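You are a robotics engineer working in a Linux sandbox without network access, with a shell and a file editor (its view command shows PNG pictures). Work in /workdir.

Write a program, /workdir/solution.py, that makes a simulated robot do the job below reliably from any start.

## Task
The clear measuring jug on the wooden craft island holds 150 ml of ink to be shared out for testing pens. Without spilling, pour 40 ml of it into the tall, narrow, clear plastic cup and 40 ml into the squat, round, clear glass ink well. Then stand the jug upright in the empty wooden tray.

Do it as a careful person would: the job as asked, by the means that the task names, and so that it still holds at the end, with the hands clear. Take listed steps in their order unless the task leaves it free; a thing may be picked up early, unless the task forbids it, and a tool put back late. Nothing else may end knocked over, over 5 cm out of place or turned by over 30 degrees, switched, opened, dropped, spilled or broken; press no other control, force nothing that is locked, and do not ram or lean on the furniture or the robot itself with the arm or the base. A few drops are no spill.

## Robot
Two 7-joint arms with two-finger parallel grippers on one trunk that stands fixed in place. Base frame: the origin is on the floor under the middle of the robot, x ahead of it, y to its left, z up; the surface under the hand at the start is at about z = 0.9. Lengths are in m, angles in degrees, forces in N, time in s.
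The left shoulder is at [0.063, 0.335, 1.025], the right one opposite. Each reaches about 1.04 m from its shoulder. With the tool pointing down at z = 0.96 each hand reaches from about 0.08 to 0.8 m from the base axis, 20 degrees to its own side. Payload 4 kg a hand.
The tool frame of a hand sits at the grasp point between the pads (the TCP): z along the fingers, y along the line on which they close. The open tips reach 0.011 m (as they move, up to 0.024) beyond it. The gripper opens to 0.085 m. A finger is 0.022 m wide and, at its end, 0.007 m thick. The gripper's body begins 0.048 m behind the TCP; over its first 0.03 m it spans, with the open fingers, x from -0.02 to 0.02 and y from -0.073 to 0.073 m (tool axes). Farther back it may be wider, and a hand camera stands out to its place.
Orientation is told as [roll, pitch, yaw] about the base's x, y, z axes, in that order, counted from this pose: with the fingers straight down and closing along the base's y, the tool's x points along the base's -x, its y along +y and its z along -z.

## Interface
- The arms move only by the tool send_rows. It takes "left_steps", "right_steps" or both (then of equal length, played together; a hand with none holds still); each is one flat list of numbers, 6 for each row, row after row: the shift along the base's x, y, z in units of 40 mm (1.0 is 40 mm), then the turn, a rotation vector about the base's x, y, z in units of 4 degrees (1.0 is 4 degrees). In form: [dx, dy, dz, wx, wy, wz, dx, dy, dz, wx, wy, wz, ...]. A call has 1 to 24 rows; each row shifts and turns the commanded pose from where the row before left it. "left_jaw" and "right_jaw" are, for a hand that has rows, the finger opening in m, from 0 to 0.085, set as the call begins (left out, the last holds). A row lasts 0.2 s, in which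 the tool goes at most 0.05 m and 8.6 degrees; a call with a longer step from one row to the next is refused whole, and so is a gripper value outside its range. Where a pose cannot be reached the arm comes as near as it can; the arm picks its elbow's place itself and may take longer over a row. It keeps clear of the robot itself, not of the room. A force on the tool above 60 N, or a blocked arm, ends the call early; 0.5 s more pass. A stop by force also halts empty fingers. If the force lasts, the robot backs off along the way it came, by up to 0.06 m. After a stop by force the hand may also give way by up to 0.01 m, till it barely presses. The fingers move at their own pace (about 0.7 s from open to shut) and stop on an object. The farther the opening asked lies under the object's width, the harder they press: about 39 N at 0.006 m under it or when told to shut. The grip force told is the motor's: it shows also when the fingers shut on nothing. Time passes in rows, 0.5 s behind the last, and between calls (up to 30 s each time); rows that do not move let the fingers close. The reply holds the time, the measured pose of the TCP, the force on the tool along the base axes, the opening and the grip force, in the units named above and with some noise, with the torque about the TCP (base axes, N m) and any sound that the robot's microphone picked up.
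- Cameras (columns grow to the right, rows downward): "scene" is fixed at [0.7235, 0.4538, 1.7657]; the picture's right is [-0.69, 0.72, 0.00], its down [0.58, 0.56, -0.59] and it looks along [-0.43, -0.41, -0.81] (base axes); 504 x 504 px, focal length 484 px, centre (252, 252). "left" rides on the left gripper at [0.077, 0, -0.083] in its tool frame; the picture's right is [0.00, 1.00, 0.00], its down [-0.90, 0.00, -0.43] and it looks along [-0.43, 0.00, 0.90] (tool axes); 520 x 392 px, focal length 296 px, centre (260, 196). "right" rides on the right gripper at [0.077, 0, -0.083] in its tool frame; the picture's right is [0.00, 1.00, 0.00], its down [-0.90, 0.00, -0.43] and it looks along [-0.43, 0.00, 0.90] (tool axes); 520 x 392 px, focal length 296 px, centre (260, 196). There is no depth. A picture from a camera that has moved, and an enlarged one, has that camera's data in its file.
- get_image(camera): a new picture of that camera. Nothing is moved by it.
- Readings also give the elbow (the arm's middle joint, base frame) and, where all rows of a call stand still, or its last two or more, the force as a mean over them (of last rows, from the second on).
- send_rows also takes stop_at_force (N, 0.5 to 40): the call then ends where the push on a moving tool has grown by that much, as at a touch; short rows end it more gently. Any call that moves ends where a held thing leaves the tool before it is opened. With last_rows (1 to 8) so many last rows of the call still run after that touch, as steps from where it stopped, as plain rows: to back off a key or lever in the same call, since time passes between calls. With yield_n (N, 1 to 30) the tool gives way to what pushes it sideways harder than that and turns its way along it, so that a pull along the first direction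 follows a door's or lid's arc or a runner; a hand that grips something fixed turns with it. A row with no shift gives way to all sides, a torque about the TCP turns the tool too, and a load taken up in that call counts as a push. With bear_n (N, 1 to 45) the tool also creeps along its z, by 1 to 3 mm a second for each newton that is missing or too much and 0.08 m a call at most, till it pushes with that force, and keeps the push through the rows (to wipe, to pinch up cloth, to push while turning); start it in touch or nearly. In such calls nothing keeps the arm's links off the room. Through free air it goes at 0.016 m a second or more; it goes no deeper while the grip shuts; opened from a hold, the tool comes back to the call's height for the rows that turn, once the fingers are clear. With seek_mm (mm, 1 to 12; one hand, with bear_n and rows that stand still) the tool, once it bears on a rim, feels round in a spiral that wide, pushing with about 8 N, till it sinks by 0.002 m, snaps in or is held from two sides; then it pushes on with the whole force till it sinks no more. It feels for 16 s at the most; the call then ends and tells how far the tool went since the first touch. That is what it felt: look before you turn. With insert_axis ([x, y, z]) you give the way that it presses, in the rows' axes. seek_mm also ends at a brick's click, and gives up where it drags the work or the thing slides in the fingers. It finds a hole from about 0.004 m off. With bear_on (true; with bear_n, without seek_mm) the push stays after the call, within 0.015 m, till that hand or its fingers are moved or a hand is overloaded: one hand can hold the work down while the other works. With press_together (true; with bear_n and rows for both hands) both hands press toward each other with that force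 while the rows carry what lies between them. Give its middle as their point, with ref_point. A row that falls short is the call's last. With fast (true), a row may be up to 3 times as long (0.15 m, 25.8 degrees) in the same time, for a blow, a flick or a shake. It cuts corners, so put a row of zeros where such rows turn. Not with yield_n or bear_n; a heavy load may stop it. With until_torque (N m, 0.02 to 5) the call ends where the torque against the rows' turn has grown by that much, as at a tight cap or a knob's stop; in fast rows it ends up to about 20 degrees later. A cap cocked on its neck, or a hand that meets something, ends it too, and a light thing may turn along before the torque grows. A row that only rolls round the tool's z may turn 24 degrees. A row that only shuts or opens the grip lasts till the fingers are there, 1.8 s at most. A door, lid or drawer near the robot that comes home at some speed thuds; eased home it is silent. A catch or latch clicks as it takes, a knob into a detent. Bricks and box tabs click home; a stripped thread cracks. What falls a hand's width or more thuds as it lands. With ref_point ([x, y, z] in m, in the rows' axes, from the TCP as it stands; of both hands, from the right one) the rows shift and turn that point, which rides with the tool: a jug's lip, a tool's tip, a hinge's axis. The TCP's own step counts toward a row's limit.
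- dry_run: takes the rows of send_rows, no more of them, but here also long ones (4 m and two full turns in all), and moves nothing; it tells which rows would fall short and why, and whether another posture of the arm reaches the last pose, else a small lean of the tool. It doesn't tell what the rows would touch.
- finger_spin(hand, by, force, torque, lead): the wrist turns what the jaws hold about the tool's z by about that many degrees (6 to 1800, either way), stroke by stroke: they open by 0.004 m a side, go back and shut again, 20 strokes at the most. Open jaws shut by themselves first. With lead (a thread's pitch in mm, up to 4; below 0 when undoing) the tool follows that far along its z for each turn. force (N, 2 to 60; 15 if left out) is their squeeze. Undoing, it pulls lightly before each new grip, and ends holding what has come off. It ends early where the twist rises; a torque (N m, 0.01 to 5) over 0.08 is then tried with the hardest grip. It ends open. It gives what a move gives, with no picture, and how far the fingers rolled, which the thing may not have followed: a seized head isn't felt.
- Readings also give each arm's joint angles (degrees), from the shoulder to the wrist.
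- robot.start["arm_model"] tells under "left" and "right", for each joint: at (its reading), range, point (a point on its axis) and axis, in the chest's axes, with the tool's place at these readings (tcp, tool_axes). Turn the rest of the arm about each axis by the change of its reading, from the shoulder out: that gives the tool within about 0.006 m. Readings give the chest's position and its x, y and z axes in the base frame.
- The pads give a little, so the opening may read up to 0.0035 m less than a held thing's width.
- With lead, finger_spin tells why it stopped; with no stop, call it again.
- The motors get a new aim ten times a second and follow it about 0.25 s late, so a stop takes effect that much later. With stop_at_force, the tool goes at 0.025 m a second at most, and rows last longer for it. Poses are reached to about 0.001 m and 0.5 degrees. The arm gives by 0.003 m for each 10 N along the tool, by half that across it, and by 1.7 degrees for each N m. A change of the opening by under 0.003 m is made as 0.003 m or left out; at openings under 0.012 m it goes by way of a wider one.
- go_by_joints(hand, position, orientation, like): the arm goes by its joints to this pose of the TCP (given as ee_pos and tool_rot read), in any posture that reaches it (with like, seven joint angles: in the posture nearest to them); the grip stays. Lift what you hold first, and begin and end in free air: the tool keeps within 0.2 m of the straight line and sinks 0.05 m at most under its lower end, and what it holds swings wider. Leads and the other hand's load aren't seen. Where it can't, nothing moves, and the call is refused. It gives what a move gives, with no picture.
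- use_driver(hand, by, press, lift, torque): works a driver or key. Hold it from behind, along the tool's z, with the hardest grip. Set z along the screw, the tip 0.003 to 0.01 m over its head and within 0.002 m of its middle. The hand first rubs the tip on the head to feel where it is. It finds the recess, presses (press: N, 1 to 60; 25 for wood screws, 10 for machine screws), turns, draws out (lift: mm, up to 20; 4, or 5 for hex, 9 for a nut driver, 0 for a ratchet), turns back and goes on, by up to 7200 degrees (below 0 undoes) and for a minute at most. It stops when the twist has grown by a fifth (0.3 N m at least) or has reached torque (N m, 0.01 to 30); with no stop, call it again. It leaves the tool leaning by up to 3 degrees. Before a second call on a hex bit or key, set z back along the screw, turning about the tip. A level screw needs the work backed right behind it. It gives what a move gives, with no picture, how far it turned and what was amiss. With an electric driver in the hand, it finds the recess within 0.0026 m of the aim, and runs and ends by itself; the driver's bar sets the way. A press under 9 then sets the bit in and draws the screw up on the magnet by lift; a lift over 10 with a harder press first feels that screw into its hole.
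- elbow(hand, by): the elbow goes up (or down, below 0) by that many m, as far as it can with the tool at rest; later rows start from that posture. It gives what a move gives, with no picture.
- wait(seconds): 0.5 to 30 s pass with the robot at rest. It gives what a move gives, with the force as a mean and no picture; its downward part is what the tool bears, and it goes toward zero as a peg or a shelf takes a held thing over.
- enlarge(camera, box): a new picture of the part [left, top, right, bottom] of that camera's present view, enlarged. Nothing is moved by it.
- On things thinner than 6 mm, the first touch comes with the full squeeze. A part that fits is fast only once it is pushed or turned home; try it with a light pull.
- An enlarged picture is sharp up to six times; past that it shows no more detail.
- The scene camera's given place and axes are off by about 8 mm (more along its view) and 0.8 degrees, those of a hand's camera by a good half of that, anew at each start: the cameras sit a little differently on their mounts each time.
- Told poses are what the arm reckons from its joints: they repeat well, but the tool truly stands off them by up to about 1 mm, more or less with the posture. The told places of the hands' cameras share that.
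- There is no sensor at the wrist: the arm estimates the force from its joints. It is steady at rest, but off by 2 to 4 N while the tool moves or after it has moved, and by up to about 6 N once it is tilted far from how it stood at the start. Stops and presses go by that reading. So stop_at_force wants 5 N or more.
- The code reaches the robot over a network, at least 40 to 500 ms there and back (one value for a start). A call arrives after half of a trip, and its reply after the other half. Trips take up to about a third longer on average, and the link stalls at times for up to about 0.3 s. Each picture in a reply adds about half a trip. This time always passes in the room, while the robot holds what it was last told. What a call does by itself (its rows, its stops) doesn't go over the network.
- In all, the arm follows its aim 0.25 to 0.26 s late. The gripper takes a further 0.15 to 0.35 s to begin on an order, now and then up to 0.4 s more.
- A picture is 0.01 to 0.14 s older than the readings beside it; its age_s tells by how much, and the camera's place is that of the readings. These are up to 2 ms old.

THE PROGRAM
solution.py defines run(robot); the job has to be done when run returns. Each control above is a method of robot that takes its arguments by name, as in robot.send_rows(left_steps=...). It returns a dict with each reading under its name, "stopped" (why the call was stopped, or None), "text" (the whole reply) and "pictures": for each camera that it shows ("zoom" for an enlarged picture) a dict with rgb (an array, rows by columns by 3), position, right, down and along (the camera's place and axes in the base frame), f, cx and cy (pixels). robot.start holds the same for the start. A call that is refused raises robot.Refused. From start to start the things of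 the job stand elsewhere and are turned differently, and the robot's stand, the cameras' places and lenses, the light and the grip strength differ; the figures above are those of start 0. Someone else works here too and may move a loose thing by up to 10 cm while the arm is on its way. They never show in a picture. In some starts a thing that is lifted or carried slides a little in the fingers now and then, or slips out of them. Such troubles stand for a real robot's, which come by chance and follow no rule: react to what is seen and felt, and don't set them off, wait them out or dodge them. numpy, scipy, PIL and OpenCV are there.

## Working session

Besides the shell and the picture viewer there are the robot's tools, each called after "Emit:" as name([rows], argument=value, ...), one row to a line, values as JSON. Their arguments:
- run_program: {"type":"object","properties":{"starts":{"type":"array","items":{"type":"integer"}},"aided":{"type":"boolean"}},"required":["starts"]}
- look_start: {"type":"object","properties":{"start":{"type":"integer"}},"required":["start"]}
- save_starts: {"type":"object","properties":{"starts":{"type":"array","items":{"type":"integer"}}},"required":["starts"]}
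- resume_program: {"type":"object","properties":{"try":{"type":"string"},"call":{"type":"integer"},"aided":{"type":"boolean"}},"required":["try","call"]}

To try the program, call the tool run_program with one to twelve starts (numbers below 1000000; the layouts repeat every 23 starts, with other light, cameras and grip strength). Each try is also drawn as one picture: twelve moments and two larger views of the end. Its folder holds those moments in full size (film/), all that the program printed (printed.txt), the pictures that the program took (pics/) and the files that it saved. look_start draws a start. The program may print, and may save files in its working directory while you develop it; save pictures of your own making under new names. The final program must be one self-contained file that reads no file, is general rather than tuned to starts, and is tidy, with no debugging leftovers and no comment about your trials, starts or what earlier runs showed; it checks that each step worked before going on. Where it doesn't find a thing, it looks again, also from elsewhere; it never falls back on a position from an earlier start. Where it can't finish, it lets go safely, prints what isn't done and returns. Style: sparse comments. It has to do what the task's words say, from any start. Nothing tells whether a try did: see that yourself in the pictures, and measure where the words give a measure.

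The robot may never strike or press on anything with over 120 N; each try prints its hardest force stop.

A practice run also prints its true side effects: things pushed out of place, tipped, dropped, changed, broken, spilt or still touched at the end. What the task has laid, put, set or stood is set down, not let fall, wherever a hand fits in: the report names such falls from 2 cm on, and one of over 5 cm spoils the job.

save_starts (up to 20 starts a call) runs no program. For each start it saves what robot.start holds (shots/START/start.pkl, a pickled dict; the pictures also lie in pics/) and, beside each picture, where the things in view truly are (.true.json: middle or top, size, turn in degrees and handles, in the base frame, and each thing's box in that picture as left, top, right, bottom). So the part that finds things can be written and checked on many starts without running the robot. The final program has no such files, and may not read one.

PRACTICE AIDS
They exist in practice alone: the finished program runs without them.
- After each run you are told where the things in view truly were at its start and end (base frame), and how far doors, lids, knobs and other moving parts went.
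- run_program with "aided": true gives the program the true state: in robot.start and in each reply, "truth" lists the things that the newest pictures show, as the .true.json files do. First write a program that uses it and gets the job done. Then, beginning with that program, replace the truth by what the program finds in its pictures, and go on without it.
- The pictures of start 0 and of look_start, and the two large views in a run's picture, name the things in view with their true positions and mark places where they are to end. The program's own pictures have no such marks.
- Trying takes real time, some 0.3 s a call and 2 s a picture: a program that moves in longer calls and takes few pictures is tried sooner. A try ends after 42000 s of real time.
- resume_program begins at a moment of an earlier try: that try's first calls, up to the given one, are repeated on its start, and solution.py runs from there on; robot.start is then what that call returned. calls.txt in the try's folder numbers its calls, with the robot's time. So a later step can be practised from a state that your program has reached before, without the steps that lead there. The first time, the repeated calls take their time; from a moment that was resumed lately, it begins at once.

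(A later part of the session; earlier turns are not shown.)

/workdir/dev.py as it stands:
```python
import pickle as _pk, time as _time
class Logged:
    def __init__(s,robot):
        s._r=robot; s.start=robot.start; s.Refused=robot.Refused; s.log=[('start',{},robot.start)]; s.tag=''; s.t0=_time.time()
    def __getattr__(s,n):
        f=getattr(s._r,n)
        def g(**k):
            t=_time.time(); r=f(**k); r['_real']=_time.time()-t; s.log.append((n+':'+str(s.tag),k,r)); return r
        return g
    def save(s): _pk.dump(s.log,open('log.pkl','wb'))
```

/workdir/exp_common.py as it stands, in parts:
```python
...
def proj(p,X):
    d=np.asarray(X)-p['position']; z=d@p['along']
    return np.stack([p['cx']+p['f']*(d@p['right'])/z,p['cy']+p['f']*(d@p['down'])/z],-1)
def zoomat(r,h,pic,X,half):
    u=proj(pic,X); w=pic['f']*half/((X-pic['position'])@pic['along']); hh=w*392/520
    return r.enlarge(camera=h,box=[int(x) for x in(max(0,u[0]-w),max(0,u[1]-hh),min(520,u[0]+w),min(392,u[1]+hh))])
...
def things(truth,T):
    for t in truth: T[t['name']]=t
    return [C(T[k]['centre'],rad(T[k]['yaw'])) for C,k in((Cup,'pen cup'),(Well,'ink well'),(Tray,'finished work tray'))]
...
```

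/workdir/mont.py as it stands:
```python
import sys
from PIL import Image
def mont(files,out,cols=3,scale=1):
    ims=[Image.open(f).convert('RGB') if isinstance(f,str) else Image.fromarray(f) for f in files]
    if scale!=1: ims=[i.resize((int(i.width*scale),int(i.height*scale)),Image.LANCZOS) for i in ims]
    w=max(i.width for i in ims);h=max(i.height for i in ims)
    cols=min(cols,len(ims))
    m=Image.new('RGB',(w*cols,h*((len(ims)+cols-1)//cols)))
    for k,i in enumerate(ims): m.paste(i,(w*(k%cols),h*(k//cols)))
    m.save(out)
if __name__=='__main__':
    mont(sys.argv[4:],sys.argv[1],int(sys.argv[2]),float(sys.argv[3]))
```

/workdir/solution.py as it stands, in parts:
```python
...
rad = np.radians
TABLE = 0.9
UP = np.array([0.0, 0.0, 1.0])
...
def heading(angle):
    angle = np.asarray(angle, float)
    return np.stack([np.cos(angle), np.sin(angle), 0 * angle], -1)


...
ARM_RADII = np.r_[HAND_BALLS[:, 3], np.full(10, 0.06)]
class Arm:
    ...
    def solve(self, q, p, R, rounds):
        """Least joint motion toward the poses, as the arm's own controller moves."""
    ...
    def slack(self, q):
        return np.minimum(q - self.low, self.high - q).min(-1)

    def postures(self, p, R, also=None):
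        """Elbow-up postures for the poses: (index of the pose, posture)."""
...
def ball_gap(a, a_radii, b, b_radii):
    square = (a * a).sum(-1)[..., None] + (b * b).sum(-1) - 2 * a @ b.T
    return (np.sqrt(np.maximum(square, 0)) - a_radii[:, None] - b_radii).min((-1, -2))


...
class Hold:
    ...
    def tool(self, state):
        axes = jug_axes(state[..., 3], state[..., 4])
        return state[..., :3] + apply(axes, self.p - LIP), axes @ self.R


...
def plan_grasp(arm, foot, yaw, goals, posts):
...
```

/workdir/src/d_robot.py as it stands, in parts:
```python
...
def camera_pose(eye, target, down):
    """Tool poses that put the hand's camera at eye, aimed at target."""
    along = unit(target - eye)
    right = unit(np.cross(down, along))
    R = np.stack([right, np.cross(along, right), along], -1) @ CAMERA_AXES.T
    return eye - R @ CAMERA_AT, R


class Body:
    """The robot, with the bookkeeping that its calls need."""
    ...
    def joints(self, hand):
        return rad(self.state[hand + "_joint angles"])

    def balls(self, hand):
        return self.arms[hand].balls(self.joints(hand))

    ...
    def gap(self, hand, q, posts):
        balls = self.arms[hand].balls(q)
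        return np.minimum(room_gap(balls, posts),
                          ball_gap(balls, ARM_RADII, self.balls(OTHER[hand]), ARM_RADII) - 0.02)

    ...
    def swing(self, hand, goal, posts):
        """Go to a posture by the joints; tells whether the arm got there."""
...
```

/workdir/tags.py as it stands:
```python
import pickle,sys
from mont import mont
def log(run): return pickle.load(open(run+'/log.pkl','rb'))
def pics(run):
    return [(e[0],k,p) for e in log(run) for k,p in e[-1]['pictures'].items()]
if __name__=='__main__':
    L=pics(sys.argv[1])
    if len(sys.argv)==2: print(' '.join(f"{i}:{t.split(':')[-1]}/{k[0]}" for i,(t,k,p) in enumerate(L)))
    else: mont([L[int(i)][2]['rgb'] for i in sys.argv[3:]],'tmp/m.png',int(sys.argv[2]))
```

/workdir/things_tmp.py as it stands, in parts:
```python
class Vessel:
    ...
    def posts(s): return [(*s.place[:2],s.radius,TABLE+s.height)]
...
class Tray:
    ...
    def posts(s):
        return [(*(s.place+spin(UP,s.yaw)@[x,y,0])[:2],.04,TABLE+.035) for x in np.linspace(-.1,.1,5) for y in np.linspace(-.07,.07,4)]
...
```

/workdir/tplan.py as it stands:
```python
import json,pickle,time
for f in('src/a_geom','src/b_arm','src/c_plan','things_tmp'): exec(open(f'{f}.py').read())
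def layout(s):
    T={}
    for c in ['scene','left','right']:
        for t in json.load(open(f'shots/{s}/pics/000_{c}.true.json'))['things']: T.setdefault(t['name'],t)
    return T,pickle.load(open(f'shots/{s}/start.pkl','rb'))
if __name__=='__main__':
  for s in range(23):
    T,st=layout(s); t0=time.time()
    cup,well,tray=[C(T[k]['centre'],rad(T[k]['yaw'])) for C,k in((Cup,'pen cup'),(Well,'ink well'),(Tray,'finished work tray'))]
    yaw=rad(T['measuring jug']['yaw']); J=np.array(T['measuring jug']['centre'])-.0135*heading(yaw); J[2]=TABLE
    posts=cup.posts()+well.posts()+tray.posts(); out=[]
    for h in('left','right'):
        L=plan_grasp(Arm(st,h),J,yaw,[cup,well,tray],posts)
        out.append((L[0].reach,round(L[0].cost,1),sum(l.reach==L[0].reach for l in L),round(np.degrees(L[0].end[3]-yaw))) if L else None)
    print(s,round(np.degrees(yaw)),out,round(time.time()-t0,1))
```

View /workdir/tmp/m2.png

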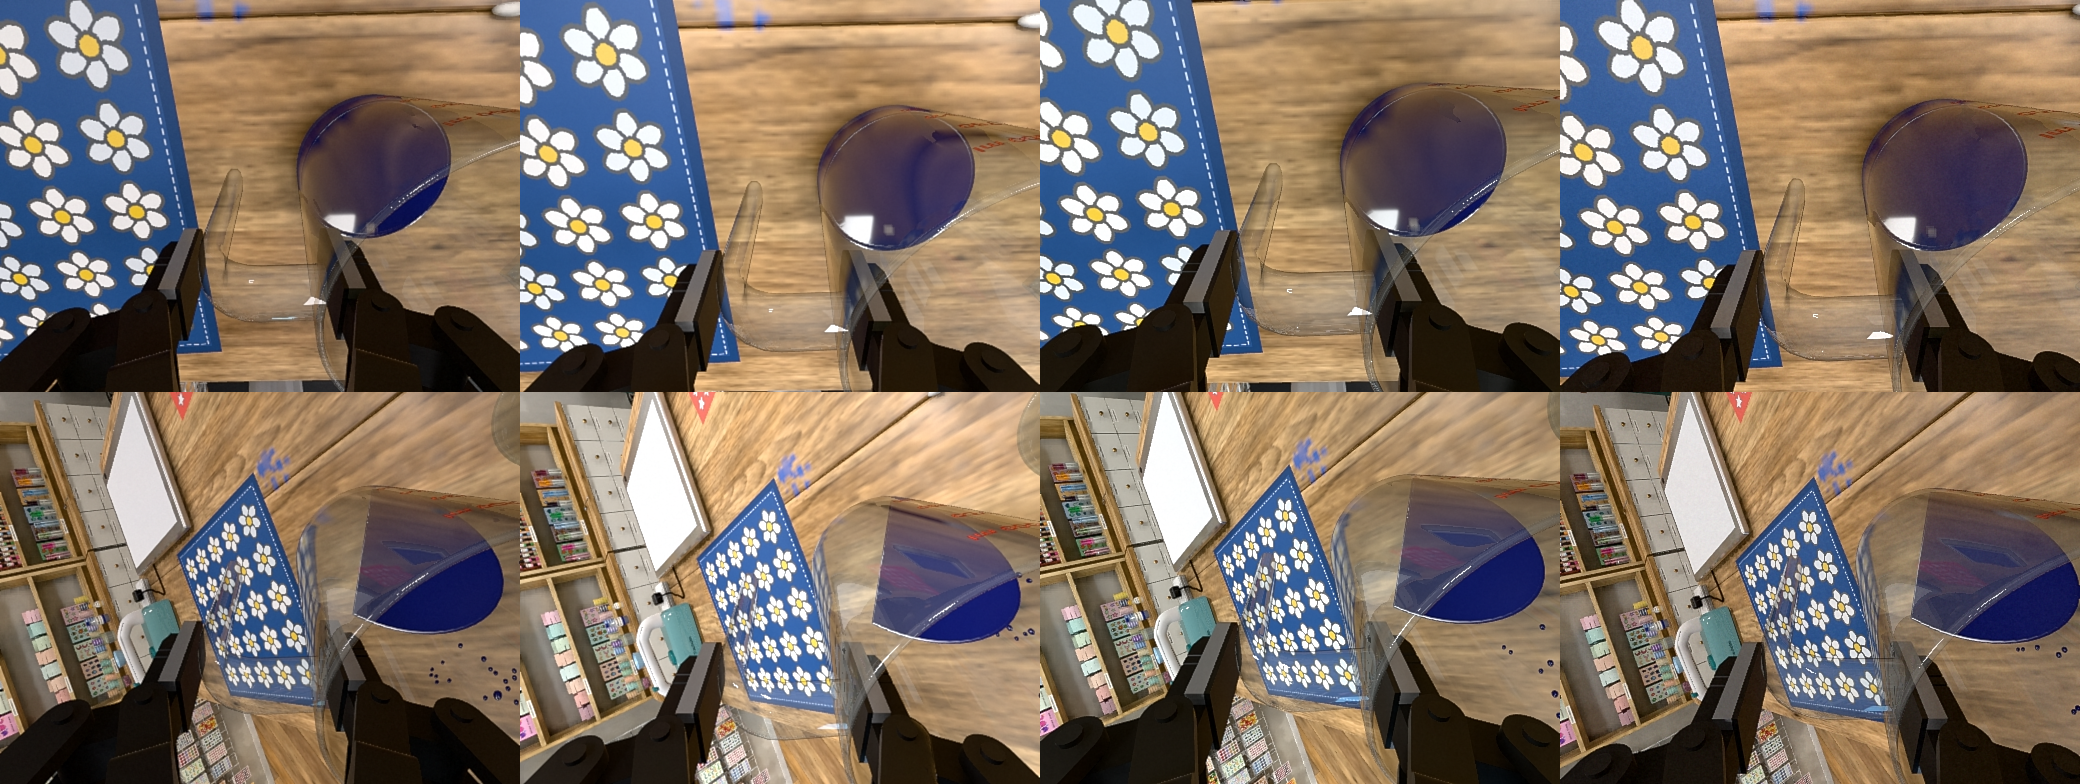

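```bash
cd /workdir
cat cal0.py; python3 - <<'E'
exec(open('/workdir/tplan.py').read().split("if __name__")[0])
for s in range(0,23,2):
    T,st=layout(s); print(s,st['left_ee_pos'],st['right_ee_pos'],st['left_tool_rot'],round(st['pictures']['left']['f']),round(st['pictures']['right']['f']))
p=st['pictures']['left']; print({k:v for k,v in p.items() if k!='rgb'})
E
```

```text
import numpy as np, cv2, pickle, sys
from scipy.spatial.transform import Rotation as Rot
from scipy.optimize import least_squares
class View:
    def __init__(s,name,pic):
        s.name=name; s.rgb=pic['rgb']; s.f,s.cx,s.cy=pic['f'],pic['cx'],pic['cy']
        s.p0=np.array(pic['position']); s.R0=Rot.from_matrix(np.array([pic['right'],pic['down'],pic['along']]).T).as_matrix()
        s.fix(np.zeros(8))
    def fix(s,c):
        s.p=s.p0+s.R0@c[:3]; s.R=s.R0@Rot.from_rotvec(c[3:6]).as_matrix(); s.ff=s.f*(1+c[6]); s.k=c[7]
    def proj(s,X):
        d=(np.asarray(X)-s.p)@s.R; n=d[...,:2]/np.maximum(d[...,2:],1e-3)
        n=n*(1+s.k*np.minimum((n**2).sum(-1,keepdims=True),2))
        return n*s.ff+[s.cx-.5,s.cy-.5]
    def ray(s,u):
        n=(np.asarray(u,float)-[s.cx-.5,s.cy-.5])/s.ff; m=n
        for _ in range(4): m=n/(1+s.k*(m**2).sum(-1,keepdims=True))
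        return np.concatenate([m,np.ones_like(m[...,:1])],-1)@s.R.T
    def back(s,u,z):
        r=s.ray(u); return s.p+r*((z-s.p[2])/r[...,2:])
def grid(z,res=.001):
    X,Y=np.meshgrid(np.arange(.22,.8,res),np.arange(-.4,.6,res),indexing='ij')
    return np.dstack([X,Y,np.full_like(X,z)])
def flat(v,G):
    u=v.proj(G).astype(np.float32); g=np.log(cv2.cvtColor(v.rgb,cv2.COLOR_RGB2GRAY).astype(np.float32)+8)
    im=cv2.remap(g,u[...,0],u[...,1],cv2.INTER_CUBIC)
    h,w=g.shape; d=G-v.p; dist=np.linalg.norm(d,axis=-1)
    ok=(u[...,0]>1)&(u[...,0]<w-2)&(u[...,1]>1)&(u[...,1]<h-2)&(im>np.log(50))&(d@v.R[:,2]>0)&(-d[...,2]/dist>.3)
    im=cv2.GaussianBlur(im,(0,0),1.2)-cv2.GaussianBlur(im,(0,0),6)
    return im,cv2.erode(ok.astype(np.uint8),np.ones((61,61)))>0
def match(A,Bv,G,S):
    (a,ma),(b,mb)=A,Bv; out=[]; r=22
    for i in range(60,a.shape[0]-60,30):
        for j in range(60,a.shape[1]-60,30):
            if not(ma[i,j] and mb[i,j]): continue
            c=cv2.matchTemplate(b[i-r-S:i+r+S+1,j-r-S:j+r+S+1],a[i-r:i+r+1,j-r:j+r+1],cv2.TM_CCOEFF_NORMED)
            _,m,_,(x,y)=cv2.minMaxLoc(c)
            if m<.8 or not(0<x<2*S and 0<y<2*S): continue
            H=np.array([[c[y+1,x]+c[y-1,x]-2*m,(c[y+1,x+1]+c[y-1,x-1]-c[y+1,x-1]-c[y-1,x+1])/4],[0,c[y,x+1]+c[y,x-1]-2*m]]);H[1,0]=H[0,1]
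            if np.linalg.eigvalsh(H)[1]>-.004: continue
            d=-np.linalg.solve(H,[(c[y+1,x]-c[y-1,x])/2,(c[y,x+1]-c[y,x-1])/2])
            if np.abs(d).max()>1.5: continue
            out.append([G[i,j],G[i,j]+[(y-S+d[0])*.001,(x-S+d[1])*.001,0]])
    return np.array(out)
def calibrate(V,free=False,per=False):
    names=sorted({v.name for v in V}); x=np.zeros(8*len(names)+1+6*len(V)*per)
    sig=np.r_[np.tile([.005,.005,.005,.01,.01,.01,.02 if free else 1e-6,.02 if free else 1e-6],len(names)),.005,np.tile([5e-4]*3+[1e-3]*3,len(V)*per)]
    n=8*len(names)
    def setp(x):
        for i,v in enumerate(V):
            c=x[8*names.index(v.name):][:8].copy()
            if per: c[:6]+=x[n+1+6*i:][:6]
            v.fix(c)
        return .9+x[n]
    for S in(25,8,4):
        z=setp(x); G=grid(z); F=[flat(v,G) for v in V]; M=[]
        for i in range(len(V)):
            for j in range(i):
                m=match(F[i],F[j],G,S)
                if len(m)>3: M.append((i,j,V[i].proj(m[:,0]),V[j].proj(m[:,1])))
        def res(y):
            z=setp(y*sig)
            return np.concatenate([((V[i].back(a,z)-V[j].back(b,z))[:,:2]/.0005).ravel() for i,j,a,b in M]+[y])
        r=least_squares(res,x/sig,loss='soft_l1'); x=r.x*sig; setp(x)
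        print(S,len(M),sum(len(m[2]) for m in M),'med err mm',np.median(np.abs(r.fun))*.5,'z',x[n])
        for k,nm in enumerate(names): print('  ',nm,(x[8*k:8*k+3]*1000).round(2),np.degrees(x[8*k+3:8*k+6]).round(3),x[8*k+6:8*k+8].round(4))
    if per: print((x[n+1:].reshape(-1,6)*1000).round(2))
    return x
def load(run):
    log=pickle.load(open(run+'/log.pkl','rb')); V=[];Z=[];cam=None
    for tag,r in log:
        for k,p in r['pictures'].items():
            if k!='zoom': cam=k; V.append(View(k,p)); V[-1].tag=tag
            else: Z.append(View(cam,p)); Z[-1].tag=tag; Z[-1].parent=V[-1]
    return V,Z
if __name__=='__main__':
    V,Z=load('runs/004_start0')
    st=pickle.load(open('shots/0/start.pkl','rb'))
    V+= [View(k,p) for k,p in st['pictures'].items()]
    calibrate(V); calibrate(V,True); calibrate(V,True,True)
0 [0.3353, 0.1697, 1.2277] [0.366, -0.0895, 1.1961] [0.0, 0.0, 0.0] 296 296
2 [0.342, 0.1572, 1.1961] [0.3521, -0.1323, 1.2359] [0.0, 0.0, 0.0] 296 296
4 [0.2669, 0.613, 1.1956] [0.3638, -0.0957, 1.1956] [0.0, 0.0, 0.0] 296 296
6 [0.288, 0.2417, 1.2366] [0.3694, -0.0675, 1.1964] [-0.1, 0.0, 0.0] 296 296
8 [0.3452, 0.3028, 1.2244] [0.4568, -0.0562, 1.1962] [0.0, 0.1, -0.1] 296 296
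10 [0.3732, 0.0489, 1.2334] [0.3202, -0.197, 1.2217] [0.0, 0.0, 0.1] 296 296
12 [0.3511, 0.1348, 1.1961] [0.3533, -0.1298, 1.2346] [0.0, 0.0, 0.0] 296 296
14 [0.3851, 0.2512, 1.1958] [0.4565, -0.0543, 1.196] [0.0, 0.0, 0.0] 296 296
16 [0.3213, 0.196, 1.1961] [0.3615, -0.1044, 1.1959] [0.0, -0.1, 0.0] 296 296
18 [0.3719, 0.2704, 1.1959] [0.3595, -0.1109, 1.2227] [0.0, 0.0, 0.0] 296 296
20 [0.3161, 0.2036, 1.2317] [0.3682, -0.0788, 1.1961] [0.0, 0.0, 0.0] 296 296
22 [0.3446, 0.1516, 1.2249] [0.3629, -0.0965, 1.1958] [0.0, 0.0, 0.1] 296 296
{'position': array([0.2675, 0.1514, 1.3078]), 'right': array([-1.6e-03,  1.0e+00, -8.0e-04]), 'down': array([0.903 , 0.0018, 0.4297]), 'along': array([ 0.4297, -0.    , -0.903 ]), 'f': 295.5, 'cx': 260.0, 'cy': 196.0, 'age_s': 0.039}
```

```bash
cd /workdir && cat >> src/d_robot.py <<'E'

    def aim_camera(self, hand, target, bearings, heights, ranges, posts, avoid=None):
        """Put the hand's camera where it looks at target; earlier choices in each list are preferred."""
        choices = bearings, heights, ranges, rad([0, 50, -50])
        ranks = np.array(np.meshgrid(*[range(len(c)) for c in choices])).reshape(4, -1)
        bearing, height, distance, roll = (np.asarray(c)[r][:, None] for c, r in zip(choices, ranks))
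        level = heading(bearing[:, 0])
        eye = target + distance * (level * np.cos(height) + UP * np.sin(height))
        down = (UP * np.cos(height) - level * np.sin(height)) * np.cos(roll) + np.cross(UP, level) * np.sin(roll)
        arm = self.arms[hand]
        which, q = arm.postures(*camera_pose(eye, target, down), also=self.joints(hand))
        good = (self.gap(hand, q, posts) > 0.02) & (arm.slack(q) > rad(4))
        which, q = which[good], q[good]
        cost = [0.15, 0.6, 0.3, 0.3] @ ranks[:, which] + 0.3 * np.abs(q - self.joints(hand)).max(1)
        tries = 0
        for k in np.argsort(cost):
            if avoid is not None and ball_gap(arm.balls(q[k]), ARM_RADII, *avoid) < 0.03:
                continue
            if self.swing(hand, q[k], posts):
                return True
            tries += 1
            if tries == 8:
                break
        return False
E
cat > exp5.py <<'E'
def run(robot):
    r=Logged(robot); b=Body(r); T={}
    high=[(.55,y,.27,1.06) for y in(-.45,-.15,.15,.45)]
    def snap(h,tag,zoom):
        r.tag=tag; rep=r.get_image(camera=h); pic=rep['pictures'][h]
        for t in rep['truth']: T[t['name']]=t
        if zoom:
            for k,half in(('pen cup',.075),('ink well',.07),('measuring jug',.16)):
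                X=np.array(T[k]['centre']); u=proj(pic,X)
                if 20<u[0]<500 and 20<u[1]<372: r.tag=tag+k; zoomat(r,h,pic,X,half)
    try:
        for t in robot.start['truth']: T[t['name']]=t
        for k,(az,el,d,ty) in enumerate(((45,62,.36,.12),(100,48,.5,.08),(170,58,.46,.12))):
            for h,s in(('right',-1),('left',1)):
                ok=b.aim_camera(h,np.array([.45,s*ty,TABLE]),s*rad(az+np.array([0,10,-10,20,-20])),rad(el+np.array([0,6])),[d,d-.05],high)
                if not ok: print('no view',k,h)
                snap(h,'s%d'%k,True)
        t1=b.state['time_s']
        cup,well,tray=things([],T); posts=cup.posts()+well.posts()+tray.posts()
        j=T['measuring jug']; yaw=rad(j['yaw']); J=np.array(j['centre'])-.0135*heading(yaw); J[2]=TABLE
        leg=plan_grasp(b.arms['left'],J,yaw,[cup],posts)[0]; p,R=leg.hold.tool(leg.start)
        pre,_=b.arms['left'].solve(leg.q[None],(p+.07*UP)[None],R[None],6)
        print(b.swing('left',pre[0],posts+[(*J[:2],.075,1.045)]),t1,b.state['time_s'],round(_time.time()-r.t0))
        snap('left','pre',False); r.enlarge(camera='left',box=[130,60,430,286]); snap('right','last',True)
    finally: r.save()
E
cat src/*.py things_tmp.py dev.py exp_common.py exp5.py > solution.py
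```

```text
(no output)
```

Emit:
run_program(starts=[23,24,25,26,27,28,29,32,33,34,36,41], aided=true)

```text
start 23: the program ran to its end; ended at 67 s after 34 calls; force stops 0; side effects: none; picture: runs/011_start23/film.png
truly, at the start (base frame, m): measuring jug middle [0.447, 0.284, 0.972], turned 126.0 degrees; pen cup middle [0.523, 0.05, 0.942], turned 6.0 degrees; ink well middle [0.325, 0.09, 0.923], turned 130.0 degrees; finished work tray middle [0.369, -0.186, 0.917], turned -3.0 degrees; paste dispenser middle [0.396, -0.4, 0.956], turned 90.0 degrees; paste pot middle [0.496, -0.4, 0.923], turned 0.0 degrees; ink swab middle [0.6, 0.134, 0.904], turned 90.0 degrees; swatch card middle [0.65, -0.01, 0.901], turned 0.0 degrees
truly, at the end (base frame, m): measuring jug middle [0.447, 0.284, 0.972], turned 126.0 degrees; pen cup middle [0.523, 0.05, 0.942], turned 6.0 degrees; ink well middle [0.325, 0.09, 0.923], turned 130.0 degrees; finished work tray middle [0.369, -0.186, 0.917], turned -3.0 degrees; wrapping cloth middle [0.46, 0.57, 0.9], its own corners [[0.299, 0.391, 0.9], [0.639, 0.409, 0.9], [0.621, 0.749, 0.9], [0.281, 0.731, 0.9]], 100% lying open; paste pump middle [0.415, -0.4, 1.044], slid to -0.0 (shut 0.0, open 0.013); ink swab middle [0.6, 0.134, 0.904], turned 90.0 degrees; paste dispenser middle [0.396, -0.4, 0.956], turned 90.0 degrees; blue ink pad middle [0.75, 0.28, 0.907], turned 90.0 degrees; book plate stamp middle [0.75, 0.16, 0.937], turned 90.0 degrees; paste pot middle [0.496, -0.4, 0.923], turned 0.0 degrees
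truly, parts that move: paste pump slides from 0 (shut) to 13 (open) mm: -0 at the start, -0 to -0 on the way, -0 at the end
True 53.6 65.8 108

start 24: the program ran to its end; ended at 69 s after 35 calls; force stops 0; side effects: none; picture: runs/011_start24/film.png
truly, at the start (base frame, m): measuring jug middle [0.593, 0.257, 0.972], turned -85.0 degrees; pen cup middle [0.387, 0.183, 0.942], turned -120.0 degrees; ink well middle [0.573, -0.069, 0.923], turned -24.0 degrees; finished work tray middle [0.484, -0.22, 0.917], turned 0.0 degrees; paste pump middle [0.503, -0.4, 1.044], slid to -0.0 (shut 0.0, open 0.013); paste dispenser middle [0.484, -0.4, 0.956], turned 90.0 degrees; paste pot middle [0.584, -0.4, 0.923], turned 0.0 degrees
truly, at the end (base frame, m): measuring jug middle [0.593, 0.257, 0.972], turned -85.0 degrees; pen cup middle [0.387, 0.183, 0.942], turned -120.0 degrees; ink well middle [0.573, -0.069, 0.923], turned -24.0 degrees; finished work tray middle [0.484, -0.22, 0.917], turned 0.0 degrees; ink swab middle [0.7, 0.134, 0.904], turned 90.0 degrees; book plate stamp middle [0.85, 0.16, 0.937], turned 90.0 degrees; swatch card middle [0.75, -0.01, 0.901], turned 0.0 degrees; blue ink pad middle [0.85, 0.28, 0.907], turned 90.0 degrees; paste pump middle [0.503, -0.4, 1.044], slid to -0.0 (shut 0.0, open 0.013); art eraser middle [0.88, 0.03, 0.906], turned 70.0 degrees; paste dispenser middle [0.484, -0.4, 0.956], turned 90.0 degrees; blue paint cake middle [0.85, -0.09, 0.908], turned 0.0 degrees; wrapping cloth middle [0.56, 0.57, 0.9], its own corners [[0.399, 0.391, 0.9], [0.739, 0.409, 0.9], [0.721, 0.749, 0.9], [0.381, 0.731, 0.9]], 100% lying open
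truly, parts that move: paste pump slides from 0 (shut) to 13 (open) mm: -0 at the start, -0 to -0 on the way, -0 at the end
True 54.8 67.5 112

start 25: the program ran to its end; ended at 75 s after 32 calls; force stops 0; side effects: none; picture: runs/011_start25/film.png
truly, at the start (base frame, m): measuring jug middle [0.491, 0.344, 0.972], turned -84.0 degrees; pen cup middle [0.324, -0.164, 0.942], turned -149.0 degrees; ink well middle [0.377, 0.07, 0.923], turned 2.0 degrees; finished work tray middle [0.48, -0.307, 0.917], turned 0.0 degrees; paste pump middle [0.499, -0.487, 1.044], slid to -0.0 (shut 0.0, open 0.013); paste dispenser middle [0.48, -0.487, 0.956], turned 90.0 degrees; ink swab middle [0.65, 0.184, 0.904], turned 90.0 degrees
truly, at the end (base frame, m): measuring jug middle [0.491, 0.344, 0.972], turned -84.0 degrees; pen cup middle [0.324, -0.164, 0.942], turned -149.0 degrees; ink well middle [0.377, 0.07, 0.923], turned 2.0 degrees; finished work tray middle [0.48, -0.307, 0.917], turned 0.0 degrees; ink swab middle [0.65, 0.184, 0.904], turned 90.0 degrees; book plate stamp middle [0.8, 0.21, 0.937], turned 90.0 degrees; swatch card middle [0.7, 0.04, 0.901], turned 0.0 degrees; wrapping cloth middle [0.51, 0.62, 0.9], its own corners [[0.349, 0.441, 0.9], [0.689, 0.459, 0.9], [0.671, 0.799, 0.9], [0.331, 0.781, 0.9]], 100% lying open; paste pump middle [0.499, -0.487, 1.044], slid to -0.0 (shut 0.0, open 0.013); art eraser middle [0.83, 0.08, 0.906], turned 70.0 degrees
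truly, parts that move: paste pump slides from 0 (shut) to 13 (open) mm: -0 at the start, -0 to -0 on the way, -0 at the end
True 59.3 72.6 117

start 26: the program ran to its end; ended at 61 s after 33 calls; force stops 0; side effects: none; picture: runs/011_start26/film.png
truly, at the start (base frame, m): measuring jug middle [0.452, 0.29, 0.972], turned -137.0 degrees; pen cup middle [0.424, 0.073, 0.942], turned -96.0 degrees; ink well middle [0.631, -0.134, 0.923], turned -28.0 degrees; finished work tray middle [0.53, -0.34, 0.917], turned 0.0 degrees; paste pump middle [0.549, -0.52, 1.044], slid to -0.0 (shut 0.0, open 0.013)
truly, at the end (base frame, m): measuring jug middle [0.452, 0.29, 0.972], turned -137.0 degrees; pen cup middle [0.424, 0.073, 0.942], turned -96.0 degrees; ink well middle [0.631, -0.134, 0.923], turned -28.0 degrees; finished work tray middle [0.53, -0.34, 0.917], turned 0.0 degrees; ink swab middle [0.7, 0.184, 0.904], turned 90.0 degrees; swatch card middle [0.75, 0.04, 0.901], turned 0.0 degrees; wrapping cloth middle [0.56, 0.62, 0.9], its own corners [[0.399, 0.441, 0.9], [0.739, 0.459, 0.9], [0.721, 0.799, 0.9], [0.381, 0.781, 0.9]], 100% lying open
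truly, parts that move: paste pump slides from 0 (shut) to 13 (open) mm: -0 at the start, -0 to -0 on the way, -0 at the end
True 51.1 60.4 108

start 27: the program ran to its end; ended at 65 s after 37 calls; force stops 0; side effects: none; picture: runs/011_start27/film.png
truly, at the start (base frame, m): measuring jug middle [0.514, 0.24, 0.972], turned -164.0 degrees; pen cup middle [0.36, 0.182, 0.942], turned -48.0 degrees; ink well middle [0.533, 0.078, 0.923], turned 112.0 degrees; finished work tray middle [0.454, -0.15, 0.917], turned 138.0 degrees; paste pump middle [0.499, -0.363, 1.044], slid to -0.0 (shut 0.0, open 0.013); paste dispenser middle [0.48, -0.363, 0.956], turned 90.0 degrees; ink swab middle [0.65, 0.134, 0.904], turned 90.0 degrees; paste pot middle [0.58, -0.363, 0.923], turned 0.0 degrees
truly, at the end (base frame, m): measuring jug middle [0.514, 0.24, 0.972], turned -164.0 degrees; pen cup middle [0.36, 0.182, 0.942], turned -48.0 degrees; ink well middle [0.533, 0.078, 0.923], turned 112.0 degrees; finished work tray middle [0.454, -0.15, 0.917], turned 138.0 degrees; ink swab middle [0.65, 0.134, 0.904], turned 90.0 degrees; paste pump middle [0.499, -0.363, 1.044], slid to -0.0 (shut 0.0, open 0.013); swatch card middle [0.7, -0.01, 0.901], turned 0.0 degrees; book plate stamp middle [0.8, 0.16, 0.937], turned 90.0 degrees; paste dispenser middle [0.48, -0.363, 0.956], turned 90.0 degrees; blue ink pad middle [0.8, 0.28, 0.907], turned 90.0 degrees; wrapping cloth middle [0.51, 0.57, 0.9], its own corners [[0.349, 0.391, 0.9], [0.689, 0.409, 0.9], [0.671, 0.749, 0.9], [0.331, 0.731, 0.9]], 100% lying open
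truly, parts that move: paste pump slides from 0 (shut) to 13 (open) mm: -0 at the start, -0 to -0 on the way, -0 at the end
True 48.3 63.5 111

start 28: the program ran to its end; ended at 55 s after 35 calls; force stops 0; side effects: none; picture: runs/011_start28/film.png
truly, at the start (base frame, m): measuring jug middle [0.571, 0.282, 0.972], turned 24.0 degrees; pen cup middle [0.453, 0.078, 0.942], turned 53.0 degrees; ink well middle [0.45, -0.01, 0.923], turned 59.0 degrees; finished work tray middle [0.544, -0.215, 0.917], turned -175.0 degrees; wrapping cloth middle [0.56, 0.57, 0.9], its own corners [[0.399, 0.391, 0.9], [0.739, 0.409, 0.9], [0.721, 0.749, 0.9], [0.381, 0.731, 0.9]], 100% lying open; paste dispenser middle [0.53, -0.437, 0.956], turned 90.0 degrees
truly, at the end (base frame, m): measuring jug middle [0.571, 0.282, 0.972], turned 24.0 degrees; pen cup middle [0.453, 0.078, 0.942], turned 53.0 degrees; ink well middle [0.45, -0.01, 0.923], turned 59.0 degrees; finished work tray middle [0.544, -0.215, 0.917], turned -175.0 degrees; ink swab middle [0.7, 0.134, 0.904], turned 90.0 degrees; blue ink pad middle [0.85, 0.28, 0.907], turned 90.0 degrees; book plate stamp middle [0.85, 0.16, 0.937], turned 90.0 degrees; wrapping cloth middle [0.56, 0.57, 0.9], its own corners [[0.399, 0.391, 0.9], [0.739, 0.409, 0.9], [0.721, 0.749, 0.9], [0.381, 0.731, 0.9]], 100% lying open; swatch card middle [0.75, -0.01, 0.901], turned 0.0 degrees; art eraser middle [0.88, 0.03, 0.906], turned 70.0 degrees; paste pump middle [0.549, -0.437, 1.044], slid to -0.0 (shut 0.0, open 0.013); origami sheet middle [0.98, 0.47, 0.9], its own corners [[0.916, 0.385, 0.9], [1.065, 0.406, 0.9], [1.044, 0.555, 0.901], [0.895, 0.534, 0.9]], 100% lying open; book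 plate middle [1.02, 0.25, 0.9], turned 90.0 degrees
truly, parts that move: paste pump slides from 0 (shut) to 13 (open) mm: -0 at the start, -0 to -0 on the way, -0 at the end
True 38.0 54.0 106

start 29: the program ran to its end; ended at 64 s after 34 calls; force stops 0; side effects: none; picture: runs/011_start29/film.png
truly, at the start (base frame, m): measuring jug middle [0.416, 0.281, 0.972], turned 17.0 degrees; pen cup middle [0.535, 0.158, 0.942], turned 176.0 degrees; ink well middle [0.427, 0.127, 0.923], turned -173.0 degrees; finished work tray middle [0.445, -0.083, 0.917], turned -109.0 degrees; swatch card middle [0.7, -0.01, 0.901], turned 0.0 degrees; ink swab middle [0.65, 0.134, 0.904], turned 90.0 degrees
truly, at the end (base frame, m): measuring jug middle [0.416, 0.281, 0.972], turned 17.0 degrees; pen cup middle [0.535, 0.158, 0.942], turned 176.0 degrees; ink well middle [0.427, 0.127, 0.923], turned -173.0 degrees; finished work tray middle [0.445, -0.083, 0.917], turned -109.0 degrees; ink swab middle [0.65, 0.134, 0.904], turned 90.0 degrees; paste pump middle [0.421, -0.4, 1.044], slid to -0.0 (shut 0.0, open 0.013); wrapping cloth middle [0.51, 0.57, 0.9], its own corners [[0.349, 0.391, 0.9], [0.689, 0.409, 0.9], [0.671, 0.749, 0.9], [0.331, 0.731, 0.9]], 100% lying open; blue ink pad middle [0.8, 0.28, 0.907], turned 90.0 degrees; paste dispenser middle [0.402, -0.4, 0.956], turned 90.0 degrees; book plate stamp middle [0.8, 0.16, 0.937], turned 90.0 degrees; swatch card middle [0.7, -0.01, 0.901], turned 0.0 degrees; paste pot middle [0.502, -0.4, 0.923], turned 0.0 degrees
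truly, parts that move: paste pump slides from 0 (shut) to 13 (open) mm: -0 at the start, -0 to -0 on the way, -0 at the end
True 55.4 63.0 111

start 32: the program ran to its end; ended at 52 s after 35 calls; force stops 0; side effects: none; picture: runs/011_start32/film.png
truly, at the start (base frame, m): measuring jug middle [0.587, 0.308, 0.972], turned 179.0 degrees; pen cup middle [0.575, 0.015, 0.942], turned 102.0 degrees; ink well middle [0.572, 0.152, 0.923], turned 42.0 degrees; finished work tray middle [0.543, -0.213, 0.917], turned 168.0 degrees; paste pump middle [0.498, -0.4, 1.044], slid to -0.0 (shut 0.0, open 0.013); paste dispenser middle [0.479, -0.4, 0.956], turned 90.0 degrees; wrapping cloth middle [0.56, 0.57, 0.9], its own corners [[0.399, 0.391, 0.9], [0.739, 0.409, 0.9], [0.721, 0.749, 0.9], [0.381, 0.731, 0.9]], 100% lying open
truly, at the end (base frame, m): measuring jug middle [0.587, 0.308, 0.972], turned 179.0 degrees; pen cup middle [0.575, 0.015, 0.942], turned 102.0 degrees; ink well middle [0.572, 0.152, 0.923], turned 42.0 degrees; finished work tray middle [0.543, -0.213, 0.917], turned 168.0 degrees; ink swab middle [0.7, 0.134, 0.904], turned 90.0 degrees; wrapping cloth middle [0.56, 0.57, 0.9], its own corners [[0.399, 0.391, 0.9], [0.739, 0.409, 0.9], [0.721, 0.749, 0.9], [0.381, 0.731, 0.9]], 100% lying open; paste pump middle [0.498, -0.4, 1.044], slid to -0.0 (shut 0.0, open 0.013); blue ink pad middle [0.85, 0.28, 0.907], turned 90.0 degrees; book plate stamp middle [0.85, 0.16, 0.937], turned 90.0 degrees; paste dispenser middle [0.479, -0.4, 0.956], turned 90.0 degrees; swatch card middle [0.75, -0.01, 0.901], turned 0.0 degrees
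truly, parts that move: paste pump slides from 0 (shut) to 13 (open) mm: -0 at the start, -0 to -0 on the way, -0 at the end
True 41.8 50.5 84

start 33: the program ran to its end; ended at 58 s after 36 calls; force stops 0; side effects: none; picture: runs/011_start33/film.png
truly, at the start (base frame, m): measuring jug middle [0.413, 0.205, 0.972], turned -78.0 degrees; pen cup middle [0.486, -0.152, 0.942], turned 167.0 degrees; ink well middle [0.343, -0.081, 0.923], turned 93.0 degrees; finished work tray middle [0.43, -0.305, 0.917], turned 0.0 degrees; paste pump middle [0.449, -0.485, 1.044], slid to -0.0 (shut 0.0, open 0.013); ink swab middle [0.6, 0.084, 0.904], turned 90.0 degrees; paste dispenser middle [0.43, -0.485, 0.956], turned 90.0 degrees; swatch card middle [0.65, -0.06, 0.901], turned 0.0 degrees
truly, at the end (base frame, m): measuring jug middle [0.413, 0.205, 0.972], turned -78.0 degrees; pen cup middle [0.486, -0.152, 0.942], turned 167.0 degrees; ink well middle [0.343, -0.081, 0.923], turned 93.0 degrees; finished work tray middle [0.43, -0.305, 0.917], turned 0.0 degrees; ink swab middle [0.6, 0.084, 0.904], turned 90.0 degrees; swatch card middle [0.65, -0.06, 0.901], turned 0.0 degrees; book plate stamp middle [0.75, 0.11, 0.937], turned 90.0 degrees; blue ink pad middle [0.75, 0.23, 0.907], turned 90.0 degrees; wrapping cloth middle [0.46, 0.52, 0.9], its own corners [[0.299, 0.341, 0.9], [0.639, 0.359, 0.9], [0.621, 0.699, 0.9], [0.281, 0.681, 0.9]], 100% lying open; art eraser middle [0.78, -0.02, 0.906], turned 70.0 degrees
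truly, parts that move: paste pump slides from 0 (shut) to 13 (open) mm: -0 at the start, -0 to -0 on the way, -0 at the end
True 51.2 57.1 113

start 34: the program ran to its end; ended at 66 s after 37 calls; force stops 0; side effects: none; picture: runs/011_start34/film.png
truly, at the start (base frame, m): measuring jug middle [0.449, 0.201, 0.972], turned -150.0 degrees; pen cup middle [0.288, -0.033, 0.942], turned 144.0 degrees; ink well middle [0.453, -0.056, 0.923], turned -21.0 degrees; finished work tray middle [0.465, -0.261, 0.917], turned 7.0 degrees; paste pump middle [0.386, -0.45, 1.044], slid to -0.0 (shut 0.0, open 0.013); paste dispenser middle [0.367, -0.45, 0.956], turned 90.0 degrees; ink swab middle [0.6, 0.084, 0.904], turned 90.0 degrees; paste pot middle [0.467, -0.45, 0.923], turned 0.0 degrees; swatch card middle [0.65, -0.06, 0.901], turned 0.0 degrees
truly, at the end (base frame, m): measuring jug middle [0.449, 0.201, 0.972], turned -150.0 degrees; pen cup middle [0.288, -0.033, 0.942], turned 144.0 degrees; ink well middle [0.453, -0.056, 0.923], turned -21.0 degrees; finished work tray middle [0.465, -0.261, 0.917], turned 7.0 degrees; ink swab middle [0.6, 0.084, 0.904], turned 90.0 degrees; paste pump middle [0.386, -0.45, 1.044], slid to -0.0 (shut 0.0, open 0.013); swatch card middle [0.65, -0.06, 0.901], turned 0.0 degrees; book plate stamp middle [0.75, 0.11, 0.937], turned 90.0 degrees; wrapping cloth middle [0.46, 0.52, 0.9], its own corners [[0.299, 0.341, 0.9], [0.639, 0.359, 0.9], [0.621, 0.699, 0.9], [0.281, 0.681, 0.9]], 100% lying open; blue ink pad middle [0.75, 0.23, 0.907], turned 90.0 degrees; paste dispenser middle [0.367, -0.45, 0.956], turned 90.0 degrees
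truly, parts that move: paste pump slides from 0 (shut) to 13 (open) mm: -0 at the start, -0 to -0 on the way, -0 at the end
True 54.2 64.3 121

start 36: the program ran to its end; ended at 55 s after 37 calls; force stops 0; side effects: none; picture: runs/011_start36/film.png
truly, at the start (base frame, m): measuring jug middle [0.537, 0.186, 0.972], turned 13.0 degrees; pen cup middle [0.447, 0.054, 0.942], turned -29.0 degrees; ink well middle [0.576, -0.136, 0.923], turned 67.0 degrees; finished work tray middle [0.521, -0.318, 0.917], turned -180.0 degrees; wrapping cloth middle [0.51, 0.52, 0.9], its own corners [[0.349, 0.341, 0.9], [0.689, 0.359, 0.9], [0.671, 0.699, 0.9], [0.331, 0.681, 0.9]], 100% lying open; paste pump middle [0.499, -0.496, 1.044], slid to -0.0 (shut 0.0, open 0.013); cordless iron middle [0.45, 0.88, 0.976], turned 0.0 degrees
truly, at the end (base frame, m): measuring jug middle [0.537, 0.186, 0.972], turned 13.0 degrees; pen cup middle [0.447, 0.054, 0.942], turned -29.0 degrees; ink well middle [0.576, -0.136, 0.923], turned 67.0 degrees; finished work tray middle [0.521, -0.318, 0.917], turned -180.0 degrees; ink swab middle [0.65, 0.084, 0.904], turned 90.0 degrees; blue ink pad middle [0.8, 0.23, 0.907], turned 90.0 degrees; book plate stamp middle [0.8, 0.11, 0.937], turned 90.0 degrees; swatch card middle [0.7, -0.06, 0.901], turned 0.0 degrees; art eraser middle [0.83, -0.02, 0.906], turned 70.0 degrees; wrapping cloth middle [0.51, 0.52, 0.9], its own corners [[0.349, 0.341, 0.9], [0.689, 0.359, 0.9], [0.671, 0.699, 0.9], [0.331, 0.681, 0.9]], 100% lying open; book plate middle [0.97, 0.2, 0.9], turned 90.0 degrees; paste pump middle [0.499, -0.496, 1.044], slid to -0.0 (shut 0.0, open 0.013); blue paint cake middle [0.8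, -0.14, 0.908], turned 0.0 degrees; origami sheet middle [0.93, 0.42, 0.9], its own corners [[0.866, 0.335, 0.9], [1.015, 0.356, 0.9], [0.994, 0.505, 0.901], [0.845, 0.484, 0.9]], 100% lying open
truly, parts that move: paste pump slides from 0 (shut) to 13 (open) mm: -0 at the start, -0 to -0 on the way, -0 at the end
True 38.0 54.2 103

start 41: the program ran to its end; ended at 66 s after 34 calls; force stops 0; side effects: none; picture: runs/011_start41/film.png
truly, at the start (base frame, m): measuring jug middle [0.446, 0.232, 0.972], turned 149.0 degrees; pen cup middle [0.625, 0.18, 0.942], turned 97.0 degrees; ink well middle [0.377, -0.001, 0.923], turned -121.0 degrees; finished work tray middle [0.554, -0.121, 0.917], turned 100.0 degrees; paste pump middle [0.549, -0.361, 1.044], slid to -0.0 (shut 0.0, open 0.013); paste dispenser middle [0.53, -0.361, 0.956], turned 90.0 degrees
truly, at the end (base frame, m): measuring jug middle [0.446, 0.232, 0.972], turned 149.0 degrees; pen cup middle [0.625, 0.18, 0.942], turned 97.0 degrees; ink well middle [0.377, -0.001, 0.923], turned -121.0 degrees; finished work tray middle [0.554, -0.121, 0.917], turned 100.0 degrees; paste pump middle [0.549, -0.361, 1.044], slid to -0.0 (shut 0.0, open 0.013); ink swab middle [0.7, 0.134, 0.904], turned 90.0 degrees; wrapping cloth middle [0.56, 0.57, 0.9], its own corners [[0.399, 0.391, 0.9], [0.739, 0.409, 0.9], [0.721, 0.749, 0.9], [0.381, 0.731, 0.9]], 100% lying open; paste dispenser middle [0.53, -0.361, 0.956], turned 90.0 degrees
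truly, parts that move: paste pump slides from 0 (shut) to 13 (open) mm: -0 at the start, -0 to -0 on the way, -0 at the end
True 51.7 64.1 119
```

```bash
cd /workdir
python3 - <<'E'
from tags import *
P=pics('runs/011_start27')
L=[p['rgb'] for t,k,p in P if k in('left','right') and t!='start']
mont(L,'tmp/m.png',4)
print([(i,t.split(':')[-1],k[0]) for i,(t,k,p) in enumerate(P)])
E
```

```text
[(0, 'start', 's'), (1, 'start', 'r'), (2, 'start', 'l'), (3, 's0', 'r'), (4, 's0pen cup', 'z'), (5, 's0ink well', 'z'), (6, 's0measuring jug', 'z'), (7, 's0', 'l'), (8, 's0pen cup', 'z'), (9, 's0ink well', 'z'), (10, 's0measuring jug', 'z'), (11, 's1', 'r'), (12, 's1pen cup', 'z'), (13, 's1ink well', 'z'), (14, 's1measuring jug', 'z'), (15, 's1', 'l'), (16, 's1pen cup', 'z'), (17, 's1ink well', 'z'), (18, 's1measuring jug', 'z'), (19, 's2', 'r'), (20, 's2pen cup', 'z'), (21, 's2ink well', 'z'), (22, 's2measuring jug', 'z'), (23, 's2', 'l'), (24, 's2pen cup', 'z'), (25, 's2ink well', 'z'), (26, 's2measuring jug', 'z'), (27, 'pre', 'l'), (28, 'pre', 'z'), (29, 'last', 'r'), (30, 'lastpen cup', 'z'), (31, 'lastink well', 'z'), (32, 'lastmeasuring jug', 'z')]
```

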